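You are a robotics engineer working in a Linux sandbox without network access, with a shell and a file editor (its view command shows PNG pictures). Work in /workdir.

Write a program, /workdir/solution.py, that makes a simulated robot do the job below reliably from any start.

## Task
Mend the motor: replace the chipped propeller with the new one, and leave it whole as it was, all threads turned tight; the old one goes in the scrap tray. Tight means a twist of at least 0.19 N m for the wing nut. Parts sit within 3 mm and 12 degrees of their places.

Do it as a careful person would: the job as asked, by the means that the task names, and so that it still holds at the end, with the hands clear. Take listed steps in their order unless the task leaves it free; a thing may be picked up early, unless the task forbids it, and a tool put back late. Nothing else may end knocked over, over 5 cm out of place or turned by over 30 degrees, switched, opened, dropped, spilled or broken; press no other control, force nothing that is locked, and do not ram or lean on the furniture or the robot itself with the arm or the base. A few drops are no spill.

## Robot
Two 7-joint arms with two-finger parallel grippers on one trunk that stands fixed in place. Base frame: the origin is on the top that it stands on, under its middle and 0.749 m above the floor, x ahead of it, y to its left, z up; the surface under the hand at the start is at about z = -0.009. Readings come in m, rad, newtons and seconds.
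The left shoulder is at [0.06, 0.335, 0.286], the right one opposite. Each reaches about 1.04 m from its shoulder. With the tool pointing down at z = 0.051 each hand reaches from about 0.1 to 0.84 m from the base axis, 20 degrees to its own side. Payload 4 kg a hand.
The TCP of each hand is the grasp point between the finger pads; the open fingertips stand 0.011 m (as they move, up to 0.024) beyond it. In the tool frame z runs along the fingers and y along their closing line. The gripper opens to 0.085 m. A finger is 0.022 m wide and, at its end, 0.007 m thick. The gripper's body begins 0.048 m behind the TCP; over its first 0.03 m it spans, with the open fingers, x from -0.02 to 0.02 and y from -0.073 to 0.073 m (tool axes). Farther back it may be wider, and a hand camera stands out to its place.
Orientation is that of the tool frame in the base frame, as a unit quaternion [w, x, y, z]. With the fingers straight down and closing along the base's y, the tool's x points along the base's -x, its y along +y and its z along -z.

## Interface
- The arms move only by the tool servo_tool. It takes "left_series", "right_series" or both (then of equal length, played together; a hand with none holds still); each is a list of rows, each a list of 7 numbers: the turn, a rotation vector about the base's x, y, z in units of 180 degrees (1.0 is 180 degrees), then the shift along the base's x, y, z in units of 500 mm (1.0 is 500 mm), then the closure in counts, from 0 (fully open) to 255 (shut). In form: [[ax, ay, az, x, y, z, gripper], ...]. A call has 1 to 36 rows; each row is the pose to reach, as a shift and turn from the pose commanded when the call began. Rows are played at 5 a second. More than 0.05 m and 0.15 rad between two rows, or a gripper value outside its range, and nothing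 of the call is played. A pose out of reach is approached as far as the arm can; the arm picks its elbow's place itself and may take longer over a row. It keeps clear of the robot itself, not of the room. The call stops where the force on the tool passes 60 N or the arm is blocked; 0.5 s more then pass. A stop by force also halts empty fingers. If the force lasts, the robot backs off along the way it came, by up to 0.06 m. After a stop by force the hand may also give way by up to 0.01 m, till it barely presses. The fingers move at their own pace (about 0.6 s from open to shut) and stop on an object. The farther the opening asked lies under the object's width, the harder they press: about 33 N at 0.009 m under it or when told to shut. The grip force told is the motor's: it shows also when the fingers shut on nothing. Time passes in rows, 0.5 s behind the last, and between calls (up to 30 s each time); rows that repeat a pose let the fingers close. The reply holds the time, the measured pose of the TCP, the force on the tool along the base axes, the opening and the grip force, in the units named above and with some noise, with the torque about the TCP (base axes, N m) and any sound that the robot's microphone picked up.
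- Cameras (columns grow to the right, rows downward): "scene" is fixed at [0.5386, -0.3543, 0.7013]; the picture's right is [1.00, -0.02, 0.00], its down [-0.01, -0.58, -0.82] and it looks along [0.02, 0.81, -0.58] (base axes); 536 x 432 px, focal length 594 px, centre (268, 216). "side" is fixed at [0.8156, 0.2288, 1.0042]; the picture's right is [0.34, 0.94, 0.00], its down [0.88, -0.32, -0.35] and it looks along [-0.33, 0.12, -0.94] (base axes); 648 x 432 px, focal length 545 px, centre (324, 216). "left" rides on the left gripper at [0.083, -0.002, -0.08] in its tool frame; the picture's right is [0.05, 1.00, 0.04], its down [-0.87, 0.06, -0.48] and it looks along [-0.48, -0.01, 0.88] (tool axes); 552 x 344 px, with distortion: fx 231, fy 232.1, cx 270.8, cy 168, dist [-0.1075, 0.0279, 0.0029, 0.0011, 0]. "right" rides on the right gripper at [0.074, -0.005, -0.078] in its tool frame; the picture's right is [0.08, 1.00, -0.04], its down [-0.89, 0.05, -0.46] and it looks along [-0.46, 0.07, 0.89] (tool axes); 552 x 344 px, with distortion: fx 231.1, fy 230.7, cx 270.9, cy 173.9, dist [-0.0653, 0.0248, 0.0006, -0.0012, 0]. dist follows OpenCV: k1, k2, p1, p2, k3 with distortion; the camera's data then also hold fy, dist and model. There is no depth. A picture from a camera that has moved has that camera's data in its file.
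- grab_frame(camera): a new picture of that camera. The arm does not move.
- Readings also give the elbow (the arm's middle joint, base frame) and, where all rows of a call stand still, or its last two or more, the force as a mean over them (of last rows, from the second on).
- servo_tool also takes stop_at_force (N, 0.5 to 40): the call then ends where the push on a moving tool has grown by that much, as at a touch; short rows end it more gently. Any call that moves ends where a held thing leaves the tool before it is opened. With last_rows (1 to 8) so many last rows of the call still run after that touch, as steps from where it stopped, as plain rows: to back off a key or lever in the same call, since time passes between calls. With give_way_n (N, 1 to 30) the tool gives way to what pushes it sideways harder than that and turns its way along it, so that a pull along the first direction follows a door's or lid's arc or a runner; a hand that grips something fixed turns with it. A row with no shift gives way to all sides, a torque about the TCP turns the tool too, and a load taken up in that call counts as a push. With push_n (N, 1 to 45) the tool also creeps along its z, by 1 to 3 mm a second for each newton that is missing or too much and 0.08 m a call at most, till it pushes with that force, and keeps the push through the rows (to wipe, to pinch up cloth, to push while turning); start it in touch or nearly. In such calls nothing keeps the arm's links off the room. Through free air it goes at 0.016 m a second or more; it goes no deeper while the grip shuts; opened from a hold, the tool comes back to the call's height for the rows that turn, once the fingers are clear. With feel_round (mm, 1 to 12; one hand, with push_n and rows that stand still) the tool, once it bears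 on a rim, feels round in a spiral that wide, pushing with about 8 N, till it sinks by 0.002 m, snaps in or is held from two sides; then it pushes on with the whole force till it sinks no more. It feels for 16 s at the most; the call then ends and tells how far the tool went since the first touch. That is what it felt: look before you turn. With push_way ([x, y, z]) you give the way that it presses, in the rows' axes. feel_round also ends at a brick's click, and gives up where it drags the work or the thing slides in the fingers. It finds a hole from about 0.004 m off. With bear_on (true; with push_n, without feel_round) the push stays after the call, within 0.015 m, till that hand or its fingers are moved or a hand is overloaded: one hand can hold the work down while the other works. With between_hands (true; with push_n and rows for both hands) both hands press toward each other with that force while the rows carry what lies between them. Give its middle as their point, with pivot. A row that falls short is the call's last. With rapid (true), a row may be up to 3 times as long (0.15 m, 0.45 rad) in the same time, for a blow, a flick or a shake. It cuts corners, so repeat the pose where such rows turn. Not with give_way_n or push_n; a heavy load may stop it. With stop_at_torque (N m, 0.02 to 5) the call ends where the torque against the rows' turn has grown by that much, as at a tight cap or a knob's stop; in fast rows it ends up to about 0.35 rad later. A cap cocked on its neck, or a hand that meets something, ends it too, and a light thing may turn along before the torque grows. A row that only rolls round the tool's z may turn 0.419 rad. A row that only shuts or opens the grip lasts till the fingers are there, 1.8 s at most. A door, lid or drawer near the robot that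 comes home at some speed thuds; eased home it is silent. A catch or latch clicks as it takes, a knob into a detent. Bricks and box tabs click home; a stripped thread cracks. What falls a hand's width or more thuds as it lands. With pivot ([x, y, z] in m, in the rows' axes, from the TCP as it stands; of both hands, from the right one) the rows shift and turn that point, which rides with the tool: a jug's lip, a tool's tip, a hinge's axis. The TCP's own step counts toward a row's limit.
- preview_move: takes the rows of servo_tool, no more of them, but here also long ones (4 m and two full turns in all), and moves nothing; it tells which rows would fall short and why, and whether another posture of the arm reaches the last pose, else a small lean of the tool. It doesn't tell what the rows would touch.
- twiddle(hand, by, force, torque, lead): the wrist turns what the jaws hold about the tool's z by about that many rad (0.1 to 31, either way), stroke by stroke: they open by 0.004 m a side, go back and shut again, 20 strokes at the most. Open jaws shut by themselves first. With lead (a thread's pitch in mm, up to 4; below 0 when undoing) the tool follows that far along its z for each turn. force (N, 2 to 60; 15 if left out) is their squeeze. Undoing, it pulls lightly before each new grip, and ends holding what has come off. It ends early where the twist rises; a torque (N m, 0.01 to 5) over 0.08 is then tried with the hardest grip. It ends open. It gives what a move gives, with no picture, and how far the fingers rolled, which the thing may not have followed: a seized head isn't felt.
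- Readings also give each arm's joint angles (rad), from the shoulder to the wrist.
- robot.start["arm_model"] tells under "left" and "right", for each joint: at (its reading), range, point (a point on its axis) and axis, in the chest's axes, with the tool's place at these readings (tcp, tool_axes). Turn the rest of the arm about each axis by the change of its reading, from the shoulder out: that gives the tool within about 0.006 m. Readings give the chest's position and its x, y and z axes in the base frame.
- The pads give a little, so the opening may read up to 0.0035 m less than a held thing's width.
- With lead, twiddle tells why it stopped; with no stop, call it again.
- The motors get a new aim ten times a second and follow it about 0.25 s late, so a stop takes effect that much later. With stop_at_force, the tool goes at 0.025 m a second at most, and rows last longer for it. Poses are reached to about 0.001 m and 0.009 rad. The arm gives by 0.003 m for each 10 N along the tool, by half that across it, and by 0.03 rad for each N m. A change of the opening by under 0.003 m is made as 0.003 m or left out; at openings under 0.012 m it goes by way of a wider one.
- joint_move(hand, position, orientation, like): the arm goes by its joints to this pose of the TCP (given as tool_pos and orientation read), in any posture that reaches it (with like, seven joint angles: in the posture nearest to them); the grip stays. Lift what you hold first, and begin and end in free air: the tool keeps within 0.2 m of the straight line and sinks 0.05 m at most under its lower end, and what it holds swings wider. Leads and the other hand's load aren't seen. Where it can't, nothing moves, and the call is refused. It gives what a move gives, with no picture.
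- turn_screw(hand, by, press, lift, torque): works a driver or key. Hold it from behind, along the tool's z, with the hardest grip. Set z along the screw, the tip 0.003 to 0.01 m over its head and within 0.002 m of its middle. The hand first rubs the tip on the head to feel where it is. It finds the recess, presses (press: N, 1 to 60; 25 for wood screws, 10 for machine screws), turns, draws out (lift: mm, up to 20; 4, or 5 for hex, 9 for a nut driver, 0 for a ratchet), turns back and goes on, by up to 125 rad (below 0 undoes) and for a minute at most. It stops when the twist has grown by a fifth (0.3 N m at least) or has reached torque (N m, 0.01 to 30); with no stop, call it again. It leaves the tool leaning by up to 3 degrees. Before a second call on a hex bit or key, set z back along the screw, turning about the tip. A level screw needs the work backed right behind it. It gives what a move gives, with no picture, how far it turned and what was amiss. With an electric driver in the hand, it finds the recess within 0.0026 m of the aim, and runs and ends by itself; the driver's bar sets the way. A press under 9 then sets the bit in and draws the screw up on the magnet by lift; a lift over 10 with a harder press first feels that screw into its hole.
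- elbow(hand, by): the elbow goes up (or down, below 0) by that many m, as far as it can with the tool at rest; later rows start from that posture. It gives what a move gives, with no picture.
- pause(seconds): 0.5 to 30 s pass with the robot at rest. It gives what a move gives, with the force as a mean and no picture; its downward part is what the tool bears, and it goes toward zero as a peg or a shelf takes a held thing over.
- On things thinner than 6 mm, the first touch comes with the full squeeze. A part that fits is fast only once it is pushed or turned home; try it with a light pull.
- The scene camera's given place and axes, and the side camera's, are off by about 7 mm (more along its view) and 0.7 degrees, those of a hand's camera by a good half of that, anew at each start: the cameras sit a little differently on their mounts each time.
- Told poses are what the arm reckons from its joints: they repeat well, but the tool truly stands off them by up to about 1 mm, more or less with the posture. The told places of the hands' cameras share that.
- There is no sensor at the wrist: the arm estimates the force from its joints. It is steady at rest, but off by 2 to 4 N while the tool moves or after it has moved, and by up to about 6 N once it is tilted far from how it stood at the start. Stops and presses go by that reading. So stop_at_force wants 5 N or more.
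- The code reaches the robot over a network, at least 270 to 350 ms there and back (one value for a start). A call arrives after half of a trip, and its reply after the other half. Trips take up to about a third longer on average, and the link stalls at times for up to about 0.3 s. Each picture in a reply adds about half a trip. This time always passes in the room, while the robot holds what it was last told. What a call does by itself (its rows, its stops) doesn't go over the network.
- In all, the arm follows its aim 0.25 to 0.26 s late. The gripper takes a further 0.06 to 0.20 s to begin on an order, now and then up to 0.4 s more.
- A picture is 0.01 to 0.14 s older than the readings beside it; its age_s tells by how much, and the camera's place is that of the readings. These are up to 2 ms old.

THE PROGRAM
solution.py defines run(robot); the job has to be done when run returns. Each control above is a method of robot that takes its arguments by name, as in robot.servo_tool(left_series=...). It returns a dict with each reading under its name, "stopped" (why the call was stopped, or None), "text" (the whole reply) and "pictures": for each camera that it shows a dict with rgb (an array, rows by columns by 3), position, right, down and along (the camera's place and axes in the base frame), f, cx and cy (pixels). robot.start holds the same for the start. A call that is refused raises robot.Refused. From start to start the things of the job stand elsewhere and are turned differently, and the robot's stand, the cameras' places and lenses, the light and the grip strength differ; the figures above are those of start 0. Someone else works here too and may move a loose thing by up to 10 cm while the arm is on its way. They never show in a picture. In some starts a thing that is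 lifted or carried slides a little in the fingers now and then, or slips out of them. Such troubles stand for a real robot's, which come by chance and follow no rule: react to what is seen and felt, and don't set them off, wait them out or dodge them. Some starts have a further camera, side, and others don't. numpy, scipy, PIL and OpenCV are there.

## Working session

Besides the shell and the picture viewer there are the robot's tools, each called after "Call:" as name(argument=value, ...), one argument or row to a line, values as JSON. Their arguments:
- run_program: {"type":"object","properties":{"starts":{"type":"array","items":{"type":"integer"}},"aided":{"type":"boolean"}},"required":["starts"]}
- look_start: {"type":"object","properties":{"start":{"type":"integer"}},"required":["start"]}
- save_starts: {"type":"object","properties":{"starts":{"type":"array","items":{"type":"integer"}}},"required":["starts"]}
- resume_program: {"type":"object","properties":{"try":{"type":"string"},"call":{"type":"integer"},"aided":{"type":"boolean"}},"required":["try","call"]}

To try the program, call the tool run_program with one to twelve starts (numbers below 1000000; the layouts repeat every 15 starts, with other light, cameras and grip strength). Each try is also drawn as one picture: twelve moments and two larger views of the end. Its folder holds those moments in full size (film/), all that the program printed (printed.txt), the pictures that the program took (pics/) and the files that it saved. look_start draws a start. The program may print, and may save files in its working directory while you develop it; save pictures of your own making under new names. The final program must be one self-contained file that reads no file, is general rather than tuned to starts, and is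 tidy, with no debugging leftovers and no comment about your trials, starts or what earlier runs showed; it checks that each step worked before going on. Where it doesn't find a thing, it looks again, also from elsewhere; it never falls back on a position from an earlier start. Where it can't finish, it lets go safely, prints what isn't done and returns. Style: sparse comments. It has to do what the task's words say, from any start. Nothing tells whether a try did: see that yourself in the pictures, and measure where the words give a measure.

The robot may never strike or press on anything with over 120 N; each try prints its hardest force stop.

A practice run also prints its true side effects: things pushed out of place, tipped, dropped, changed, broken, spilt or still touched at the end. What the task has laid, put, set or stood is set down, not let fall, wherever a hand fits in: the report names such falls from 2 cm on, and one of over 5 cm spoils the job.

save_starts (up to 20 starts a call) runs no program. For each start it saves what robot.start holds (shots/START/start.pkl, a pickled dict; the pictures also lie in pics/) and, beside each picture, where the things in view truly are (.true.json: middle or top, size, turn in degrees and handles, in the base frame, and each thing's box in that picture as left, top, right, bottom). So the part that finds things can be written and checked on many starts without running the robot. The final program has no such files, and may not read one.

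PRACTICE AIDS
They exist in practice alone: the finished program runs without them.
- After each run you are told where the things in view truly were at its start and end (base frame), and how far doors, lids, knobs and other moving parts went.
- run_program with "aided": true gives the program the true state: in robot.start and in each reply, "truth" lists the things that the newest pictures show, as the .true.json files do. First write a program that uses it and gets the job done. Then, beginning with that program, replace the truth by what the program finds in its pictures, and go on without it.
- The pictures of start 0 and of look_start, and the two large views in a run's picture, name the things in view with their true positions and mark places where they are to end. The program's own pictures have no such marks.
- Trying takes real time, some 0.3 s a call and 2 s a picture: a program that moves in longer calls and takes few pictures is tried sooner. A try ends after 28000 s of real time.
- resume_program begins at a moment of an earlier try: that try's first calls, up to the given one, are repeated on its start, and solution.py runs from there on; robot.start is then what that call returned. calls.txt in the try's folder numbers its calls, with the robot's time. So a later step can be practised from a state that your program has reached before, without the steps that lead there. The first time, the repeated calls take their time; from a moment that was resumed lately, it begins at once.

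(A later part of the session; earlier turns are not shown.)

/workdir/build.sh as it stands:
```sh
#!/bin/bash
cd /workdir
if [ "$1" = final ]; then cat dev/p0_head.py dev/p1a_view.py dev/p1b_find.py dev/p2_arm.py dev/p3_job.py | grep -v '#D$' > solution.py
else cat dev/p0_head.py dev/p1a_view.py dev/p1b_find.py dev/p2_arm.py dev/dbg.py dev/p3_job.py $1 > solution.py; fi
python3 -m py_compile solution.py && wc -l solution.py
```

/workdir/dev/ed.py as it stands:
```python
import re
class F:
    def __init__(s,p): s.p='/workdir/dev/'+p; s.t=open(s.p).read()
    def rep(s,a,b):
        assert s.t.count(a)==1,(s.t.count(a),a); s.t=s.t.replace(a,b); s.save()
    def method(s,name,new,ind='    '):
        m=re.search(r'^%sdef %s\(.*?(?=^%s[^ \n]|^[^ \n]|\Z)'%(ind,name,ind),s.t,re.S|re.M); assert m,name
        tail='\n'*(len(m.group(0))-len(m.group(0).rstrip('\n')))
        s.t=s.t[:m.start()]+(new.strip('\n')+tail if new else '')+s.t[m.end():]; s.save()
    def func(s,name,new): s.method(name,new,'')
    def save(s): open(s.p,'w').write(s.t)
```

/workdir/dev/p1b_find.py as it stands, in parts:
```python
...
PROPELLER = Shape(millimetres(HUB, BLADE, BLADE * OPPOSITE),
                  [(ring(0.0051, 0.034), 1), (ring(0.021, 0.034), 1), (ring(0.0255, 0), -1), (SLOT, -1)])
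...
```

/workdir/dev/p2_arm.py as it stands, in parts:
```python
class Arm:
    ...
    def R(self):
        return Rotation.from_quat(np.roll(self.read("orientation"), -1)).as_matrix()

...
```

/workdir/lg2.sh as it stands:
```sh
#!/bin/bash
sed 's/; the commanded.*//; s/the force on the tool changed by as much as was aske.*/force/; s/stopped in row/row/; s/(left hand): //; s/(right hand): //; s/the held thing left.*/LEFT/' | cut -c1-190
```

```bash
cd /workdir && sed -n 1,380p dev/p3_job.py
```

```text
class Part:
    """A loose part: its width in the fingers, its middle's depth beyond the TCP, the hand's yaws on it."""

    def __init__(self, name, shape, width, depth, sides, seat):
        self.name, self.shape, self.width, self.depth, self.sides = name, shape, width, depth, np.radians(sides)
        self.half, self.radius = shape.height / 2, np.hypot(*shape.points.T[:2]).max()
        self.seat = seat + self.half
        self.pose = None

    @property
    def on_side(self):
        return self.shape is not PROPELLER and 0.6 < tilt_of(self.pose) < 2.9

    @property
    def levelled(self):
        """Its pose as the fingers will make it: they roll a part on its side until it is level."""
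        p, R, _ = self.pose
        return Pose(p, R @ rz(bearing(R[2]) - PI / 2) if self.on_side else R)

    def stand(self, R):
        """How high its middle is over what it rests on."""
        return -np.min(self.shape.points @ R[2])

    def across(self, R):
        """Its width between the fingers when it is turned by R in the tool frame."""
        x, y, _ = R @ self.shape.points.T
        return np.ptp(y[np.abs(x) < 0.015])

    def fits_in(self, grip):
        """Whether it can be put on the shaft in a grip; a propeller may need turning over first."""
        askew = np.arccos(min(1, abs(grip.R[2, 2]) if self.shape is PROPELLER else -grip.R[2, 2]))
        firm = grip.p[2] < self.depth + 0.004 and self.across(grip.R) > self.width - 0.005
        return firm and askew < (0.04 if self.shape is NUT else 0.5)


CARRY = 0.182
ALL_ROUND = np.arange(12) * PI / 6
EITHER_WAY = [rz(yaw) @ face for yaw in (0, PI) for face in turns_of(1, [0, PI])]
BY_BLADE = turn([PI / 2 + 0.27, 0, 0]) @ turn([0, -PI / 2, 0])
# Knuckles, wrist and camera in the tool frame, and the room that they sweep on the way in.
HAND = np.array([box((-0.02, 0.02), (-0.073, 0.073), (-0.08, -0.045)),
                 box((-0.042, 0.042), (-0.047, 0.047), (-0.33, -0.08)),
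                 box((0.055, 0.105), (-0.024, 0.024), (-0.095, -0.068))])
SWEPT = box((-0.045, 0.105), (-0.05, 0.05), (-0.06, -0.13, -0.2, -0.27, -0.35))
# Points on the motor, with the blades along x: its leg, clamp, board, fin, body, blades and shaft.
LEG = box((-0.011, 0.011), (0.06, 0.075), (0.048,))
MOTOR = np.vstack([LEG, box(np.linspace(-0.04, 0.04, 7), (0.087, 0.113), (0.035, 0.065)),
                   box((-0.062, 0.062), np.linspace(-0.061, 0.125, 20), (0.009,)),
                   box(np.linspace(-0.052, 0.052, 11), (-0.061, 0.125), (0.009,)),
                   box((0,), np.linspace(-0.085, -0.045, 5), (0.025, 0.04, 0.057)),
                   ring(0.036, 0.03, 20), ring(0.036, 0.06, 20),
                   box(np.linspace(-0.095, 0.095, 14), (-0.02, 0.02), (0.09,)), [SHAFT_END * UP]])


def hand_pose(pose, grip):
    """The TCP's pose for a part's pose; grip is the part's pose in the tool frame."""
    R = pose.R @ grip.R.T
    return pose.p - R @ grip.p, R


def gap(boxes, points):
    """The least distance from some points to some boxes."""
    return np.maximum(boxes[:, :1] - points, points - boxes[:, -1:]).max(2).min()


def finger_gap(width, points):
    """The least distance from some points in the tool frame to the fingers at an opening."""
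    half, tip = width / 2, tip_length(width)
    return gap(np.array([[(-0.011, half, -0.045), (0.011, half + 0.007, tip)],
                         [(-0.015, half + 0.004, -0.045), (0.015, half + 0.026, tip - 0.022)]]),
               np.column_stack([np.abs(points[:, :2]), points[:, 2]]))


def grip_on(pose, p, R):
    return Pose((pose.p - p) @ R, R.T @ pose.R)


class Job:
    def __init__(self, robot):
        self.robot = robot
        self.arms = [Arm(robot, side) for side in ("left", "right")]
        self.arm, self.helper = self.arms
        self.fix = np.zeros(6)
        self.nut = Part("wing nut", NUT, 0.044, 0.017, [0, 90, 180, 270], NUT_SEAT)
        self.washer = Part("washer", WASHER, 0.028, 0.0215, np.arange(0, 360, 30), WASHER_SEAT)
        self.old = Part("chipped propeller", PROPELLER, 0.052, 0.011, [-15, 15, 165, 195], PROPELLER_SEAT)
        self.new = Part("new propeller", PROPELLER, 0.052, 0.011, [-15, 15, 165, 195], PROPELLER_SEAT)
        self.held = self.grip = self.girth = self.tray = None
        self.grid, self.clutter = np.zeros((1, 1, 3)), np.zeros((1, 1))

    # Seeing

    def look(self):
        arm = self.arm
        reply = self.robot.grab_frame(camera=arm.side)
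        shot(self, reply)  #D
        return View(reply["pictures"][arm.side], self.fix, finger_boxes(arm.p, arm.R, arm.opening))

    def look_past(self):
        """A picture in which whatever the hand holds is masked."""
        view = self.look()
        if self.held:
            held, shape = self.held_pose(), self.held.shape
            view.fingers += [held.p + 1.1 * shape.points[piece] @ held.R.T for piece in shape.pieces]
        return view

    def look_from(self, p, roll):
        self.arm.move(p, tool(self.arm.mid_yaw(p) + roll), rest=2)
        self.check_hold()
        return self.look_past()

    def choose_arm(self, p):
        """Work with the arm that is nearer to p, and take the other out of its way."""
        self.arm, self.helper = sorted(self.arms, key=lambda arm: span(arm.shoulder, p))
        self.helper.step_aside()
        self.arm.hang_over(p)

    def likely_places(self):
        hands = {arm.side: finger_boxes(arm.p, arm.R, arm.opening) for arm in self.arms}
        yield from motor_places([View(picture, fingers=hands.get(camera, ()))
                                 for camera, picture in self.robot.start["pictures"].items()])[:3]
        for angle in (0.6, 1.1, 0.1, -0.6, -1.1):
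            p = at(0.58 * heading(angle), 0.4)
            self.choose_arm(p)
            yield from motor_places([self.look_from(p, roll) for roll in (-PI / 2, PI / 2)])[:2]

    def find_motor(self):
        """Pictures of the motor from all round, with the rough poses of its nut and propeller."""
        for near in self.likely_places():
            if min(span(arm.shoulder, near) for arm in self.arms) > 0.68:
                continue
            self.choose_arm(near)
            way = 1 if self.arm.roll_now() > 0 else -1
            views = [self.look_from(at(near, 0.315), way * roll) for roll in (2.1, 0, -2.1)]
            found = next(filter(None, (motor_in(view, near) for view in views)), None)
            if found:
                p = found[0].p
                outward = heading(bearing(p - self.arm.shoulder))
                for roll, aside in ((-PI / 2, 0.05), (-PI / 2, 0), (0, 0), (PI / 2, 0), (PI / 2, 0.05)):
                    views.append(self.look_from(p + aside * outward + (0.052 + 0.6 * aside) * UP, way * roll))
                return (views, *found)
        raise Failed("the motor is nowhere in sight")

    def survey(self):
        views, nut, old = self.find_motor()
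        arm = self.arm
        fix, nut = calibrate(views, nut, 0.01)
        saw('cal0', 'wing nut', nut)  #D

        # The fingertips on the wings give the height, which the pictures leave open.
        arm.move(nut.p + 0.05 * UP, tool(self.wing_yaw(nut, PI / 4)), width=0.028)
        arm.move(nut.p + 0.016 * UP, speed=0.008, rest=0, stop_at_force=6)
        show(arm, 'touch %s' % arm.read('joint angles'))  #D
        rise = arm.p[2] - tip_length(arm.opening) - self.nut.half - nut.p[2]
        if not arm.reply["stopped"] or rise > 0.02:
            raise Failed("the wing nut is not where it was seen")
        arm.move(arm.p + 0.02 * UP)
        self.fix, nut = calibrate(views, Pose(nut.p + rise * UP, nut.R), 1e-4,
                                  fix + np.r_[views[0].axes[2] * rise, 0, 0, 0])
        self.nut.pose = nut
        self.old.pose = old = fit(PROPELLER, views, Pose(nut.p - 0.0375 * UP, old.R), ON_SHAFT)
        self.bench = old.p[2] - self.old.seat
        self.shaft = at(nut.p, self.bench)
        self.motor = Pose(self.shaft, min((old.R, old.R @ rz(PI)), key=lambda R: sum(
            view.sample(view.project(self.shaft + LEG @ R.T)).sum() for view in views[:3])))
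        self.obstacles = self.shaft + MOTOR @ self.motor.R.T
        log('motor yaw', np.degrees(yaw_of(self.motor)).round())  #D
        self.washer.pose = self.shaft_goals(self.washer)[0]
        self.slant = arm.slant(self.shaft + (self.nut.seat + self.nut.depth) * UP)
        saw('cal', 'wing nut', nut); saw('cal', 'chipped propeller', old); log('bench', self.bench, 'fix', self.fix.round(4), 'slant', np.degrees(turn_vector(self.slant)).round(1))  #D

        self.tray = self.tray_in(views[:3]) or self.search(self.tray_in, self.shaft, "scrap tray")
        self.new.pose = self.part_in(self.new, views[:3])
        if not self.new.pose:
            self.find(self.new)
        saw('cal', 'scrap tray', self.tray); saw('cal', 'new propeller', self.new.pose)  #D
        self.map_bench(views[:3])

    def tray_in(self, views):
        """The scrap tray, if the pictures show it; once known, it is sought only near where it was."""
        z, known = self.bench + 0.02, self.tray
        turns = [known.R @ rz(angle) for angle in np.linspace(-0.7, 0.7, 21)] if known else turns_of(45)
        peaks = [peak for view in views for peak in outline_peaks(TRAY, view, at(view.eye, z), 0.42, 0.004, turns, 2)]
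        guesses = [Pose(at(peak.p, z - 0.009), peak.R) for peak in peaks]
        if known:
            guesses = [known] + [guess for guess in guesses if span(guess.p, known.p) < 0.12]
        tray = best_fit(TRAY, views, guesses, LEVEL)
        saw('tray_in', 'scrap tray', tray)  #D
        return tray if tray.score > (0.2 if known else 0.35) else None

    def part_in(self, part, views):
        """The pose of a part, lying about in any way or back on the shaft, if the pictures show it."""
        z = self.bench + part.half + 0.003
        other = {self.old: self.new, self.new: self.old}.get(part)
        guesses = [Pose(view.on_level(view.project(guess.p), z + up), guess.R)
                   for view in views for guess in sightings(part.shape, view, z) for up in (0, 0.014)]
        guesses = [guess for guess in guesses if not other or span(guess.p, other.pose.p) > 0.04]
        poses = [self.at_rest(part, best_fit(part.shape, views, group, LOOSE))
                 for group in ([g for g in guesses if is_flat(g)], [g for g in guesses if not is_flat(g)])]
        if part.pose and span(part.pose.p, self.shaft) < 0.02:
            poses.append(self.on_shaft(part, views, turns_of(20), part.seat + np.array([0, 0.008])))
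        for pose in poses: saw('part_in', part.name, pose)  #D
        return max((pose for pose in poses if pose.score > self.proof_needed(part, pose)),
                   key=lambda pose: pose.score - self.proof_needed(part, pose), default=None)

    def proof_needed(self, part, pose):
        """The score that a sighting must have; much else looks like a washer, above all like one on its rim."""
        proof = 0.45 if part.shape is PROPELLER else 0.55
        if part is self.washer and not is_flat(pose):
            proof = 0.63 if abs(self.aloft(part, pose)) < 0.004 else 0.73
        return proof + 0.1 * (self.clutter[self.cells(pose.p)] > 0.03)

    def ground(self, p):
        """The height of what is under a place: the bench, the tray's floor or the motor's board."""
        on_board = footprint(p - 0.032 * self.motor.R[:, 1], self.motor, 0.062, 0.093)
        return self.bench + 0.0035 * footprint(p, self.tray, 0.06, 0.12) + 0.012 * on_board

    def aloft(self, part, pose):
        return pose.p[2] - part.stand(pose.R) - self.ground(pose.p)

    def at_rest(self, part, pose):
        """Take a pose that is all but flat as flat, and one that is all but on the ground as on it."""
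        p, R, score = pose
        if part.radius * np.hypot(*R[:2, 2]) < 0.0035:
            pose = Pose(p, swing(R[:, 2], np.sign(R[2, 2]) * UP) @ R, score)
        aloft = self.aloft(part, pose)
        resting = aloft < 0.005 if is_flat(pose) else abs(aloft) < 0.004 and part.shape is not PROPELLER
        return Pose(p - resting * aloft * UP, pose.R, score)

    def search(self, finder, near, name):
        """Look all round from over a place and from beside it, until the finder has something."""
        arm = self.arm
        for p in at(near, self.bench) + np.vstack([0.22 * UP, 0.33 * UP, ring(0.2, 0.33, 4)]):
            if arm.room(p, DOWN) > 0.01 and not self.overhang(p + ring(0.06, 0, 8)):
                arm.move(at(arm.p, max(arm.p[2], p[2])))
                way = 1 if arm.roll_now() > 0 else -1
                found = finder([self.look_from(p, way * roll) for roll in (2.1, 0, -2.1)])
                if found:
                    arm.move(at(found.p, p[2]))
                    return found
        raise Failed(f"the {name} is nowhere in sight")

    def find(self, part):
        self.rise()
        self.arm.jaws(0.085)
        near = part.pose.p if part.pose else self.shaft
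        part.pose = self.search(lambda views: self.part_in(part, views), near, part.name)

    def map_bench(self, views):
        """Note for each cell round the motor how far it lies inside the bare bench, and among unknown things."""
        plans = [view.plan(self.shaft, 0.45, CELL) for view in views]
        self.grid = grid = plans[0][2]
        sample = footprint(grid, self.new.pose, 0.12, 0.08)
        bare, blocked = np.zeros_like(sample), np.zeros_like(sample)
        for image, valid, _ in sorted(plans, key=lambda plan: -np.sum(plan[1] & sample)):
            if np.sum(valid & sample) > 50:
                cells = bare_bench(image, valid & sample)
                bare, blocked = bare | valid & cells, blocked | valid & ~cells
                sample = bare & ~blocked
        free = ndimage.binary_opening(bare & ~blocked & ~footprint(grid, self.tray, 0.07, 0.13), iterations=2)
        labels, _ = ndimage.label(free)
        away = np.linalg.norm(grid - self.shaft, axis=2)
        free &= np.isin(labels, labels[(away < 0.11) | footprint(grid, self.new.pose, 0.08, 0.06)])
        known = (away < 0.15) | footprint(grid, self.tray, 0.1, 0.16) | footprint(grid, self.new.pose, 0.13, 0.06)
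        self.free, self.clutter = depth_in(free), depth_in(~(free | known))

    def cells(self, points):
        cells = np.round((points - self.grid[0, 0])[..., :2] / CELL).astype(int)
        return tuple(np.clip(cells, 0, len(self.grid) - 1).T)

    def overhang(self, points):
        """How far some points reach in among the unknown things, which may be tall."""
        heights = points[:, 2] - self.bench
        depths = self.clutter[self.cells(points)] + 0.015 - 0.35 * heights
        return np.max(depths[heights < 0.28], initial=0)

    def on_shaft(self, part, views, turns, heights):
        """The pose of a part that sits on the shaft at about one of some heights."""
        return best_fit(part.shape, views, [Pose(self.shaft + z * UP, R) for z in heights for R in turns], ON_SHAFT)

    # Gripping and carrying

    def strain(self, p, R):
        """How awkward a pose of the hand is: for the joints, and for keeping off the things about."""
        roll = abs(self.arm.roll(p, bearing(R[:, 1]) - PI / 2))
        lean = np.arccos(np.clip(-R[2, 2], -1, 1))
        clearance = min(gap(HAND, (self.obstacles - p) @ R), p[2] + np.min(HAND @ R[2]) - self.bench)
        return (200 * max(0, 0.008 - self.arm.room(p, R)) + 0.05 * roll + 10 * max(0, roll - 2.5)
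                + 0.5 * lean * (1 + lean) + 100 * max(0, 0.015 - clearance)
                + 60 * min(self.overhang(p + SWEPT @ R.T), 0.04))

    def easiest(self, goals, grip):
        """The cost of the goal that is easiest to reach and most upright, and that goal."""
        return min(((self.strain(*hand_pose(goal, grip)) + 2 * tilt_of(goal), goal) for goal in goals),
                   key=lambda option: option[0], default=(0, None))

    def grip_option(self, part, R, blocked):
        """The cost and the grip for a hand turned by R; blocked tells on which lines the tips met things, how high."""
        pose = part.levelled
        top = pose.p[2] + (0 if part.on_side else part.stand(-pose.R) - 0.0045)
        heights = [z for line, z in blocked if abs(R[:, 1] @ line) > 0.8]
        floor = max([self.bench, pose.p[2] - part.stand(pose.R)] + [z for z in heights if z < top])
        width = part.across(R.T @ pose.R)
        spare = pose.p[2] - floor - 0.001 - tip_droop(R, width)
        grip = Pose(max(0 if part.on_side else part.depth, tip_length(width) + spare / R[2, 2]) * UP, R.T @ pose.R)
        p, _ = hand_pose(pose, grip)
        hindered = (sum(2 if z > floor else 0.5 for z in heights)
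                    + 600 * max(0, 0.004 - finger_gap(width + 0.012, (self.obstacles - p) @ R))
                    + 200 * max(0, 0.008 - self.arm.room(at(p - 0.11 * R[:, 2], self.bench + CARRY), R)))
        unfit = (width < part.width - 0.005) + (not part.fits_in(grip))
        return self.strain(p, R) + 30 * grip.p[2] + hindered + unfit, grip

    def choose_grip(self, part, goals, blocked=()):
        """The way to hold a part that suits both where it is and where it goes."""
        pose, sides = part.levelled, (-PI / 2, PI / 2) if part.on_side else part.sides
        leans = [lean for lean in np.radians(np.arange(-180, 180, 3))
                 if part.shape is not PROPELLER or abs(np.sin(lean)) < 0.46]
        turns = [pose.R @ tool(side, lean) for side in sides for lean in leans]
        options = [self.grip_option(part, R, blocked) for R in turns if R[2, 2] < -0.45]
        _, grip = min(options, key=lambda option: option[0] + self.easiest(goals, option[1])[0], default=(0, None))
        if not grip or self.arm.room(*hand_pose(pose, grip)) < 0:
            raise Failed(f"the {part.name} lies out of reach")
        return grip

    def check_hold(self):
        arm = self.arm
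        if self.held and (arm.opening < self.girth - 0.008 or "left the tool" in (arm.reply["stopped"] or "")):
            show(self.arm, 'DROPPED')  #D
            self.held.pose = self.held_pose()
            self.let_go()
            raise Lost

    def held_pose(self):
        return Pose(self.arm.p + self.arm.R @ self.grip.p, self.arm.R @ self.grip.R)

    def go(self, p, R=None, **options):
        stopped = self.arm.move(p, R, **options)
        show(self.arm, 'go')  #D
        self.check_hold()
        if self.arm.reply["stopped"] and "stop_at_force" not in options:
            raise Failed(f"the arm was stopped: {stopped}")
        return stopped

    def lower(self, p, R, force=7):
        """Go slowly down toward a pose; True if something was met on the way."""
        return bool(self.go(p, R, speed=0.012, rest=0, stop_at_force=force))

    def rise(self):
        p, top = self.arm.aim[0], self.bench + CARRY
        if p[2] < top - 0.005:
            self.go(at(p, top), speed=0.05 if span(p, self.shaft) < 0.02 else 0.12, rest=0)

    def go_over(self, p, R, width=None):
        """Go at carrying height; where the straight way passes too near the shoulder, by a wider one."""
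        arm = self.arm
        self.rise()
        for _ in range(3):
            self.go(at(p, self.bench + CARRY), R, width=width, speed=0.15)
            if span(arm.p, p) < 0.01:
                return
            self.go(arm.p + 0.08 * heading(bearing(arm.p - arm.shoulder)))
        raise Failed("the arm cannot reach")

    def close_on(self, part, grip):
        """Shut the fingers; they open again unless they stop at the part's width."""
        self.held, self.grip, self.girth = part, grip, part.across(grip.R)
        self.arm.jaws(0)
        show(self.arm, 'closed')  #D
        if abs(self.arm.opening - self.girth) > 0.0035:
            self.let_go()
        return bool(self.held)

    def let_go(self):
        self.held = None
        self.arm.jaws(self.girth + 0.016)

    def regard(self):
        """See how the held part lies in the fingers now; most likely it has only slid down or turned."""
        self.check_hold()
        arm, shape, held, views = self.arm, self.held.shape, self.held_pose(), [self.look()]
```

```bash
cd /workdir && sed -n 381,900p dev/p3_job.py
```

```text
        slid = best_fit(shape, views, [Pose(held.p - drop * UP, held.R @ rz(yaw))
                                       for drop in (0, 0.004) for yaw in (0, -0.13, 0.13)], SLID)
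        tipped = best_fit(shape, views, [Pose(slid.p + x * arm.R[:, 0], turn(tip * arm.R[:, 1]) @ slid.R)
                                         for x in (-0.004, 0, 0.004) for tip in (-0.25, 0, 0.25)], IN_HAND, arm.R)
        seen = tipped if tipped.score > slid.score + 0.1 else slid
        saw('regard', self.held.name, seen); log('   shift', ((seen.p - held.p) @ arm.R * 1e3).round(1), 'turn', np.degrees(turn_vector(seen.R @ held.R.T) @ arm.R).round(1), 'TIPPED' if seen is tipped else '')  #D
        if seen.score > 0.4:
            self.grip = grip_on(seen, arm.p, arm.R)

    def is_mounted(self, part):
        return span(part.pose.p, self.shaft) < 0.004

    def still_there(self, part):
        """Look at a part again; False if it is not where it should be."""
        flat = is_flat(part.pose) and self.aloft(part, part.pose) < 0.001
        slack = ON_SHAFT if self.is_mounted(part) else LEVEL if flat else LOOSE
        pose = self.at_rest(part, fit(part.shape, [self.look()], part.pose, slack))
        saw('again', part.name, pose)  #D
        if pose.score < max(0.35, 0.58 * part.pose.score):
            return False
        part.pose = pose
        return True

    def follow(self, part, grip, R):
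        """The hand's pose on a part after another look at it."""
        was = part.pose
        if not self.still_there(part):
            raise Lost
        if part is not self.washer:
            R = rz(turn_vector(part.pose.R @ was.R.T)[2]) @ R
        return part.pose.p - R @ grip.p, R

    def reach_for(self, part, grip, spare):
        """Bring the fingers round a part and ease them up to it; False if they meet something else."""
        arm, girth = self.arm, part.across(grip.R)
        p, R = hand_pose(part.levelled, grip)
        self.go_over(p - 0.11 * R[:, 2], R, width=girth + spare)
        for back, options in ((0.055, {"speed": 0.12}), (0, {"speed": 0.025, "stop_at_force": 8})):
            p, R = self.follow(part, grip, R)
            stopped = arm.move(p - back * R[:, 2], R, **options)
            show(arm, 'reach')  #D
            if stopped:
                return False
        arm.settle(*self.follow(part, grip, R), 0.0007)
        arm.play([(*arm.aim, girth + slack) for slack in (0.007, 0.0035, 0)])
        show(arm, 'eased')  #D
        if arm.opening > girth + 0.0035:
            arm.jaws(girth + spare)
            return False
        return True

    def pick_up(self, part, goals):
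        """Take a part from where it lies, trying other grips where one is blocked."""
        arm, blocked = self.arm, []
        for _ in range(7):
            if tilt_of(part.pose) > 0.6:
                goals = () if part.shape is PROPELLER else self.bench_goals(part)
            grip = self.choose_grip(part, goals, blocked)
            reached = self.reach_for(part, grip, 0.012 if blocked or span(part.pose.p, self.shaft) < 0.13 else 0.024)
            if reached:
                self.close_on(part, grip)
            blocked.append((arm.R[:, 1], self.bench - 0.01 if reached else arm.tips))
            self.held or log('   BLOCKED at', round((blocked[-1][1] - self.bench) * 1e3, 1))  #D
            self.go(arm.p - 0.055 * arm.R[:, 2], speed=0.12, rest=0)
            if self.held:
                return
            self.find(part)
        raise Failed(f"the {part.name} could not be picked up")

    def turn_over(self, part):
        """Have the other hand take the held propeller by a blade, roll it over and give it back."""
        helper, middle = self.helper, at([0.42, 0], self.bench + 0.38)
        above = at(self.arm.p, middle[2])
        offered = rz(bearing(helper.shoulder - middle)) @ turn([0, -PI / 4, 0])
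        _, pose = self.easiest([Pose(middle, offered @ R) for R in EITHER_WAY], self.grip)
        self.go(above)
        self.go(*hand_pose(pose, self.grip))
        self.regard()
        p, R = hand_pose(pose, self.grip)
        self.go(p, R, speed=0.025)
        pinch, clear = (middle + out * offered[:, 0] for out in (0.078, 0.15))
        try:
            helper.move(clear, offered @ BY_BLADE, width=0.04)
            show(helper, 'helper')  #D
            helper.move(pinch, speed=0.04)
            helper.jaws(0)
            show(helper, 'helper'); self.look()  #D
            if helper.opening < 0.001:
                raise Failed(f"the {part.name} could not be turned over")
            self.let_go()
            self.go(p - 0.06 * R[:, 2])
            helper.spin(pinch, offered @ BY_BLADE @ rz(PI))
            show(helper, 'helper')  #D
            part.pose = pose = Pose(middle, pose.R @ turn([PI, 0, 0]))
            self.go(p, speed=0.025, stop_at_force=10)
            if not self.close_on(part, grip_on(pose, p, R)):
                raise Lost
        finally:
            helper.jaws(0.04)
            helper.move(clear)
            helper.step_aside()
            show(helper, 'helper')  #D
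        self.regard()
        self.go(above, tool(self.arm.mid_yaw(above)))

    def fetch(self, part, goals):
        """Take a part for the shaft; one that is tumbled or hemmed in is first set right on the open bench."""
        for _ in range(6):
            self.pick_up(part, goals)
            if part.fits_in(self.grip):
                return self.turn_over(part) if self.grip.R[2, 2] > 0 else None
            self.park(part)
        raise Failed(f"the {part.name} cannot be set the right way up")

    def work_round(self, p, R, push, radius, twist=0.0):
        """Circle round the line through p with a light push along it, to free a part that catches on the shaft."""
        centre = at(p, self.arm.p[2] + push)
        angles = np.linspace(0, 2 * PI, 25 if twist else 9)
        self.arm.play([(centre + radius * heading(a), rz(twist * np.sin(a)) @ R) for a in angles] + [(centre, R)])
        show(self.arm, 'WORKED')  #D
        self.check_hold()

    def draw_up(self, p, R):
        """Slide the held part up and off the shaft."""
        for attempt in range(8):
            if not self.go(at(p, self.bench + CARRY), R, speed=0.025, stop_at_force=8 + 4 * attempt):
                return
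            self.work_round(p, R, 0.0025, 0.001 + 0.0002 * attempt)
        raise Failed(f"the {self.held.name} does not come off the shaft")

    def pull_off(self, part, goals):
        grip = self.choose_grip(part, goals)
        p, R = hand_pose(part.pose, grip)
        self.go_over(p, R, width=part.width + 0.022)
        self.go(p + 0.025 * UP, R, speed=0.08)
        self.arm.settle(p + 0.025 * UP, R, 0.001)
        self.go(p, R, speed=0.02, stop_at_force=8)
        if self.arm.p[2] > p[2] + 0.002 or not self.close_on(part, grip):
            raise Lost
        self.draw_up(p, R)

    def set_down(self, goal):
        """Lower the held part into a pose until it bears; False if it does not bear there."""
        self.go(*hand_pose(Pose(goal.p + 0.035 * UP, goal.R), self.grip), speed=0.12)
        self.regard()
        p, R = hand_pose(goal, self.grip)
        self.go(p + 0.03 * UP, R, speed=0.05)
        if self.lower(p - 0.01 * UP, R) and self.arm.p[2] < p[2] + 0.005:
            self.let_go()
        self.rise()
        return not self.held

    def bench_goals(self, part):
        """Poses for a part on the bare bench near the motor, within easy reach and clear of the other things."""
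        def distance(p):
            return np.linalg.norm((self.grid - p)[..., :2], axis=2)

        clear = self.free
        for other in {self.nut, self.washer, self.old, self.new} - {part}:
            clear = np.minimum(clear, distance(other.pose.p) - max(other.radius, 0.03))
        away, out = distance(self.shaft), distance(self.arm.shoulder)
        cost = np.where((away > 0.13) & (out > 0.28) & (out < 0.66) & (clear > max(part.radius, 0.025)),
                        away + 0.3 * np.abs(self.grid[..., 1]) - 5 * np.minimum(clear, 0.06), np.inf)
        if np.isinf(cost.min()):
            raise Failed("there is no free place on the bench")
        spot = self.grid[np.unravel_index(np.argmin(cost), cost.shape)]
        # On its side, its top has to point where the hand can lean to stand it up.
        ways = sorted(ALL_ROUND, key=lambda way: self.strain(spot + 0.022 * UP, tool(way, 0.94)))[:3]
        turns = [rz(way) @ turn([0, PI / 2, 0]) @ rz(spin) for way in ways for spin in (-PI / 2, PI / 2)]
        turns += [rz(yaw) @ face for yaw in ALL_ROUND for face in turns_of(1, [0, PI])]
        return [Pose(spot + part.stand(R) * UP, R) for R in turns]

    def looks_bare(self, spot):
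        image, valid, _ = self.look_past().plan(spot, 0.025, CELL)
        valid = ndimage.binary_erosion(valid, iterations=2, border_value=1)
        log('spot', spot.round(3), 'clear', self.free[self.cells(spot)], 'valid', valid.mean(), valid.any() and np.mean(valid & ~bare_bench(image, valid)))  #D
        return not valid.any() or np.mean(valid & ~bare_bench(image, valid)) < 0.1

    def park(self, part):
        for _ in range(5):
            _, goal = self.easiest(self.bench_goals(part), self.grip)
            spot = at(goal.p, self.bench)
            self.go_over(*hand_pose(goal, self.grip))
            if self.looks_bare(spot) and self.set_down(goal):
                part.pose = goal
                return
            self.free = np.minimum(self.free, np.linalg.norm(self.grid - spot, axis=2) - 0.03)
        raise Failed(f"the {part.name} could not be set down")

    # The steps of the job

    def transfer(self, part, put, goals=()):
        """Take a part and put it somewhere; look for it and begin again if it does not end there."""
        keep(self, put.__name__.strip("<>") + '_' + part.name)  #D
        for _ in range(6):
            with suppress(Lost):
                log('== take', part.name)  #D
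                if not self.is_mounted(part):
                    (self.pick_up if put in (self.park, self.scrap) else self.fetch)(part, goals)
                elif part is self.nut:
                    self.undo_nut()
                else:
                    self.pull_off(part, goals)
                log('== put', part.name)  #D
                put(part)
                if self.still_there(part):
                    return
            print(f"The {part.name} is not where it should be; looking for it.")
            keep(self, 'drop%d' % self.arm.reply['time'])  #D
            self.find(part)
        raise Failed(f"the {part.name} keeps getting away")

    def tray_goals(self):
        p = at(self.tray.p, self.ground(self.tray.p) + self.old.half)
        return [Pose(p, self.tray.R @ rz(PI / 2) @ R) for R in EITHER_WAY]

    def shaft_goals(self, part):
        yaws = yaw_of(self.motor) + (np.array([0, PI]) if part.shape is PROPELLER else ALL_ROUND)
        return [Pose(self.shaft + part.seat * UP, rz(yaw)) for yaw in yaws]

    def scrap(self, part):
        for _ in range(4):
            _, goal = self.easiest(self.tray_goals(), self.grip)
            self.go_over(*hand_pose(goal, self.grip))
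            tray = fit(TRAY, [self.look_past()], self.tray, LEVEL)
            saw('tray', 'scrap tray', tray)  #D
            if tray.score > 0.22 and span(tray.p, self.tray.p) < 0.01 and self.set_down(goal):
                part.pose = goal
                return
            self.tray = self.search(self.tray_in, self.tray.p, "scrap tray")
        raise Failed("the chipped propeller could not be set down in the tray")

    def onto_shaft(self, goal):
        """Bring the held part down over the shaft's end; returns the hand's pose for the goal, and if it is on."""
        arm, part = self.arm, self.held
        self.go_over(*hand_pose(goal, self.grip))
        self.regard()
        p, R = hand_pose(goal, self.grip)
        end = p[2] + SHAFT_END + part.half - part.seat
        entered = end - (0.001 if part is self.nut else 0.0035)
        self.go(at(p, end + 0.008), R, speed=0.04)
        arm.settle(at(p, end + 0.008), R)
        self.lower(p - 0.006 * UP, R)
        log('past end', part.name, round((end - arm.p[2]) * 1e3, 1))  #D
        if arm.p[2] > entered:
            self.work_round(p, R, -0.002, 0.0012)
            self.lower(p - 0.006 * UP, R)
        if arm.p[2] > entered:
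            arm.play([arm.aim] * 3, push_n=10, feel_round=5, push_way=[0, 0, -1])
            show(self.arm, 'FEEL')  #D
            p = at(arm.p, p[2]) if arm.p[2] < entered else p
            self.lower(p - 0.006 * UP, R)
        return p, R, arm.p[2] < entered

    def mount(self, part):
        """Slide the held part down to its seat; if it will not go, set it aside to be gripped afresh."""
        _, goal = self.easiest(self.shaft_goals(part), self.grip)
        p, R, entered = self.onto_shaft(goal)
        for attempt in range(6 * entered):
            held = self.held_pose()
            felt = held.p[2] - goal.p[2]
            if felt < 0.012:
                seen = self.on_shaft(part, [self.look()], [rz(yaw_of(held))], [part.seat + felt / 2])
                saw('mounted', part.name, seen); log('over seat', round((seen.p[2] - goal.p[2]) * 1e3, 1), round((held.p[2] - goal.p[2]) * 1e3, 1))  #D
                if seen.p[2] - goal.p[2] < (0.003 if felt < 0.002 else 0.002):
                    part.pose = goal
                    self.let_go()
                    return self.rise()
            on_pin = felt < 0.012 and part is self.new
            self.work_round(p, R, -0.0025, 0.001 + 0.0002 * attempt, 0.08 * attempt * on_pin)
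            self.lower(p - 0.006 * UP, R, 7 + 3 * attempt)
        self.draw_up(p, R)
        self.park(part)
        raise Lost

    def wing_yaw(self, nut, roll):
        """The hand's yaw for gripping the nut by its wing tips, as near to a roll of the wrist as may be."""
        wanted = self.arm.mid_yaw(nut.p) + roll
        return wanted + wrap(yaw_of(nut) + PI / 2 - wanted, PI)

    def grip_wings(self, roll):
        """Take the nut on the shaft by its wing tips."""
        nut, grip = self.nut, Pose(self.nut.depth * UP, tool(PI / 2).T)
        for attempt in range(3):
            pose = Pose(at(self.shaft, nut.pose.p[2]), self.slant @ rz(self.wing_yaw(nut.pose, roll) - PI / 2))
            p, R = hand_pose(pose, grip)
            if np.linalg.norm(self.arm.p - p) > 0.006:
                self.go_over(p, R, width=nut.width + 0.018)
                self.go(p, R, speed=0.025, stop_at_force=8)
            else:
                self.arm.spin(p, R)
            self.arm.settle(p, R, 0.001)
            if self.close_on(nut, grip):
                nut.pose = pose
                return
            self.rise()
            self.see_nut()
        raise Failed("the wing nut cannot be gripped")

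    def see_nut(self):
        """Check on the nut on the shaft; returns how far it stands over its seat."""
        nut = self.nut
        for _ in range(2):
            seen = self.on_shaft(nut, [self.look()], rz(yaw_of(nut.pose)) @ turns_of(6), [nut.pose.p[2] - self.bench])
            saw('nut', 'wing nut', seen); log('   height', round((nut.pose.p[2] - self.bench - nut.seat) * 1e3, 1), 'seen', round((seen.p[2] - self.bench - nut.seat) * 1e3, 1))  #D
            if seen.score > 0.4:
                nut.pose = Pose((nut.pose.p + seen.p) / 2, seen.R)
                return nut.pose.p[2] - self.bench - nut.seat
            self.rise()
        raise Lost

    def turn_nut(self, angle, step, **options):
        """Turn the held nut about the shaft, following its thread; True if the turn was stopped."""
        p, R = self.nut.pose[:2]
        angles = np.linspace(0, angle, int(np.ceil(abs(angle) / step)) + 1)[1:]
        stopped = self.arm.play([hand_pose(Pose(p + PITCH * a / (2 * PI) * UP, R @ rz(a)), self.grip)
                                 for a in [*angles, angle]], **options)
        show(self.arm, 'turned')  #D
        if stopped:
            angle += wrap(yaw_of(self.held_pose()) - bearing((R @ rz(angle))[:, 0]) + angle / 2) - angle / 2
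        self.nut.pose = Pose(p + PITCH * angle / (2 * PI) * UP, R @ rz(angle))
        return bool(stopped)

    def nut_is_fast(self):
        """Try the held nut with a light pull."""
        p, R = hand_pose(self.nut.pose, self.grip)
        z = self.arm.p[2]
        self.go(at(p, z + 0.0035), R, speed=0.01)
        log('   pulled', round((self.arm.p[2] - z) * 1e3, 1))  #D
        if self.arm.p[2] > z + 0.0007:
            return False
        self.go(at(p, z), R, speed=0.04, rest=0)
        return True

    def undo_nut(self):
        height = self.nut.pose.p[2] - self.bench - self.nut.seat
        for _ in range(24):
            self.grip_wings(-1.0)
            self.turn_nut(PI / 2 - self.arm.roll_now(), 0.38)
            if height > 0.005 and not self.nut_is_fast():
                return self.draw_up(*self.arm.aim)
            self.let_go()
            height = self.see_nut()
        raise Failed("the wing nut does not come off")

    def start_nut(self, nut):
        """Set the held nut on the shaft, its wings along the blades, and turn it until the thread holds it."""
        yaw = self.wing_yaw(self.motor, 1.1)
        for attempt in range(5):
            R = self.slant @ rz(bearing((tool(yaw) @ self.grip.R)[:, 0]))
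            self.onto_shaft(Pose(self.shaft + nut.seat * UP, R))
            nut.pose = Pose(self.shaft if attempt % 2 == 0 else self.held_pose().p, R)
            stroke = -2.4 - self.arm.roll_now()
            for _ in range(2):
                nut.pose = Pose(at(nut.pose.p, self.held_pose().p[2] - 0.002), nut.pose.R)
                self.turn_nut(stroke / 2, 0.14, stop_at_torque=0.45)
            if self.nut_is_fast():
                nut.pose = Pose(at(self.shaft, self.held_pose().p[2]), nut.pose.R)
                return self.let_go()
            yaw = self.arm.mid_yaw(self.shaft) + 2.4
        raise Failed("the wing nut does not take the thread")

    def let_go_of_twist(self):
        """The twist that the hand had on the nut, from what is lost of it on letting go."""
        before = self.arm.read("moment")[2]
        self.let_go()
        log('   twist', round(before - self.arm.read("moment")[2], 2))  #D
        return before - self.arm.read("moment")[2]

    def screw_on(self, nut):
        """Run the nut down by half turns, then tighten it in small steps until it stays behind the fingers."""
        self.start_nut(nut)
        twist = 0.0
        for _ in range(40):
            turned_to = yaw_of(nut.pose)
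            height = self.see_nut()
            if twist > 0.33 and wrap(yaw_of(nut.pose) - turned_to, PI) > 0.04 and height < 0.0025:
                return self.rise()
            snug = twist > 0.16
            self.grip_wings(max(self.arm.roll_now(), -0.5) if snug else 1.0)
            if not snug:
                step, torque = (0.1, 0.27) if height < 0.0025 else (0.38, 0.45)
                snug = self.turn_nut(-PI / 2 - self.arm.roll_now(), step, stop_at_torque=torque)
            if snug:
                self.turn_nut(-0.1, 0.035)
            twist = self.let_go_of_twist()
        raise Failed("the wing nut does not get tight")

    def check_tray(self):
        self.go(at(self.old.pose.p, self.bench + 0.25))
        if not self.still_there(self.old):
            self.find(self.old)
            self.tray = self.search(self.tray_in, self.tray.p, "scrap tray")
        if not footprint(self.old.pose.p, self.tray, 0.035, 0.04):
            self.transfer(self.old, self.scrap, self.tray_goals())

    def withdraw(self):
        """Leave the work with an empty hand; what it holds is set down, or left on the shaft if it sticks there."""
        arm = self.arm
        with suppress(Failed, self.robot.Refused):
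            if self.held and not self.go(at(arm.p, self.bench + CARRY), speed=0.025, stop_at_force=10):
                self.park(self.held)
        with suppress(self.robot.Refused):
            if self.held:
                arm.move(at(arm.p, self.bench), speed=0.02, stop_at_force=7)
                self.let_go()
            arm.move(at(arm.p, max(arm.p[2], 0.3)), speed=0.05)

    def steps(self):
        nut, washer, old, new = self.nut, self.washer, self.old, self.new
        return [("find the motor", self.survey),
                ("take off the wing nut", lambda: self.transfer(nut, self.park)),
                ("take off the washer", lambda: self.transfer(washer, self.park)),
                ("scrap the chipped propeller", lambda: self.transfer(old, self.scrap, self.tray_goals())),
                ("fit the new propeller", lambda: self.transfer(new, self.mount, self.shaft_goals(new))),
                ("fit the washer", lambda: self.transfer(washer, self.mount, self.shaft_goals(washer))),
                ("screw the wing nut tight", lambda: self.transfer(nut, self.screw_on)),
                ("check the scrap tray", self.check_tray)]


def run(robot):
    job = Job(robot)
    steps = job.steps()
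    try:
        while steps:
            steps[0][1]()
            steps.pop(0)
        print("The propeller is replaced and the wing nut is tight.")
    except Exception as error:
        print(f"Stopped: {error}. Not done: {', '.join(name for name, _ in steps)}.")
    job.withdraw()
```

```bash
cd /workdir/dev && cat > _e.py <<'EOF'
from ed import F
F('p3_job.py').rep("askew = np.arccos(min(1, abs(grip.R[2, 2]) if self.shape is PROPELLER else -grip.R[2, 2]))",
                   "askew = np.arccos(np.clip(abs(grip.R[2, 2]) if self.shape is PROPELLER else -grip.R[2, 2], -1, 1))")
EOF
python3 _e.py; grep -n "askew =" p3_job.py; cd ..; ./build.sh; cat lg4.sh; ls -d runs/047*
```

```text
31:        askew = np.arccos(np.clip(abs(grip.R[2, 2]) if self.shape is PROPELLER else -grip.R[2, 2], -1, 1))
1476 solution.py
#!/bin/bash
./lg2.sh | sed 's/err \[[^]]*\] //; s/Mz [^ ]* //; s/F \[[^]]*\] //; s/  */ /g' | cut -c1-150
runs/047_start345
runs/047_start346
runs/047_start347
runs/047_start348
runs/047_start351
runs/047_start356
```

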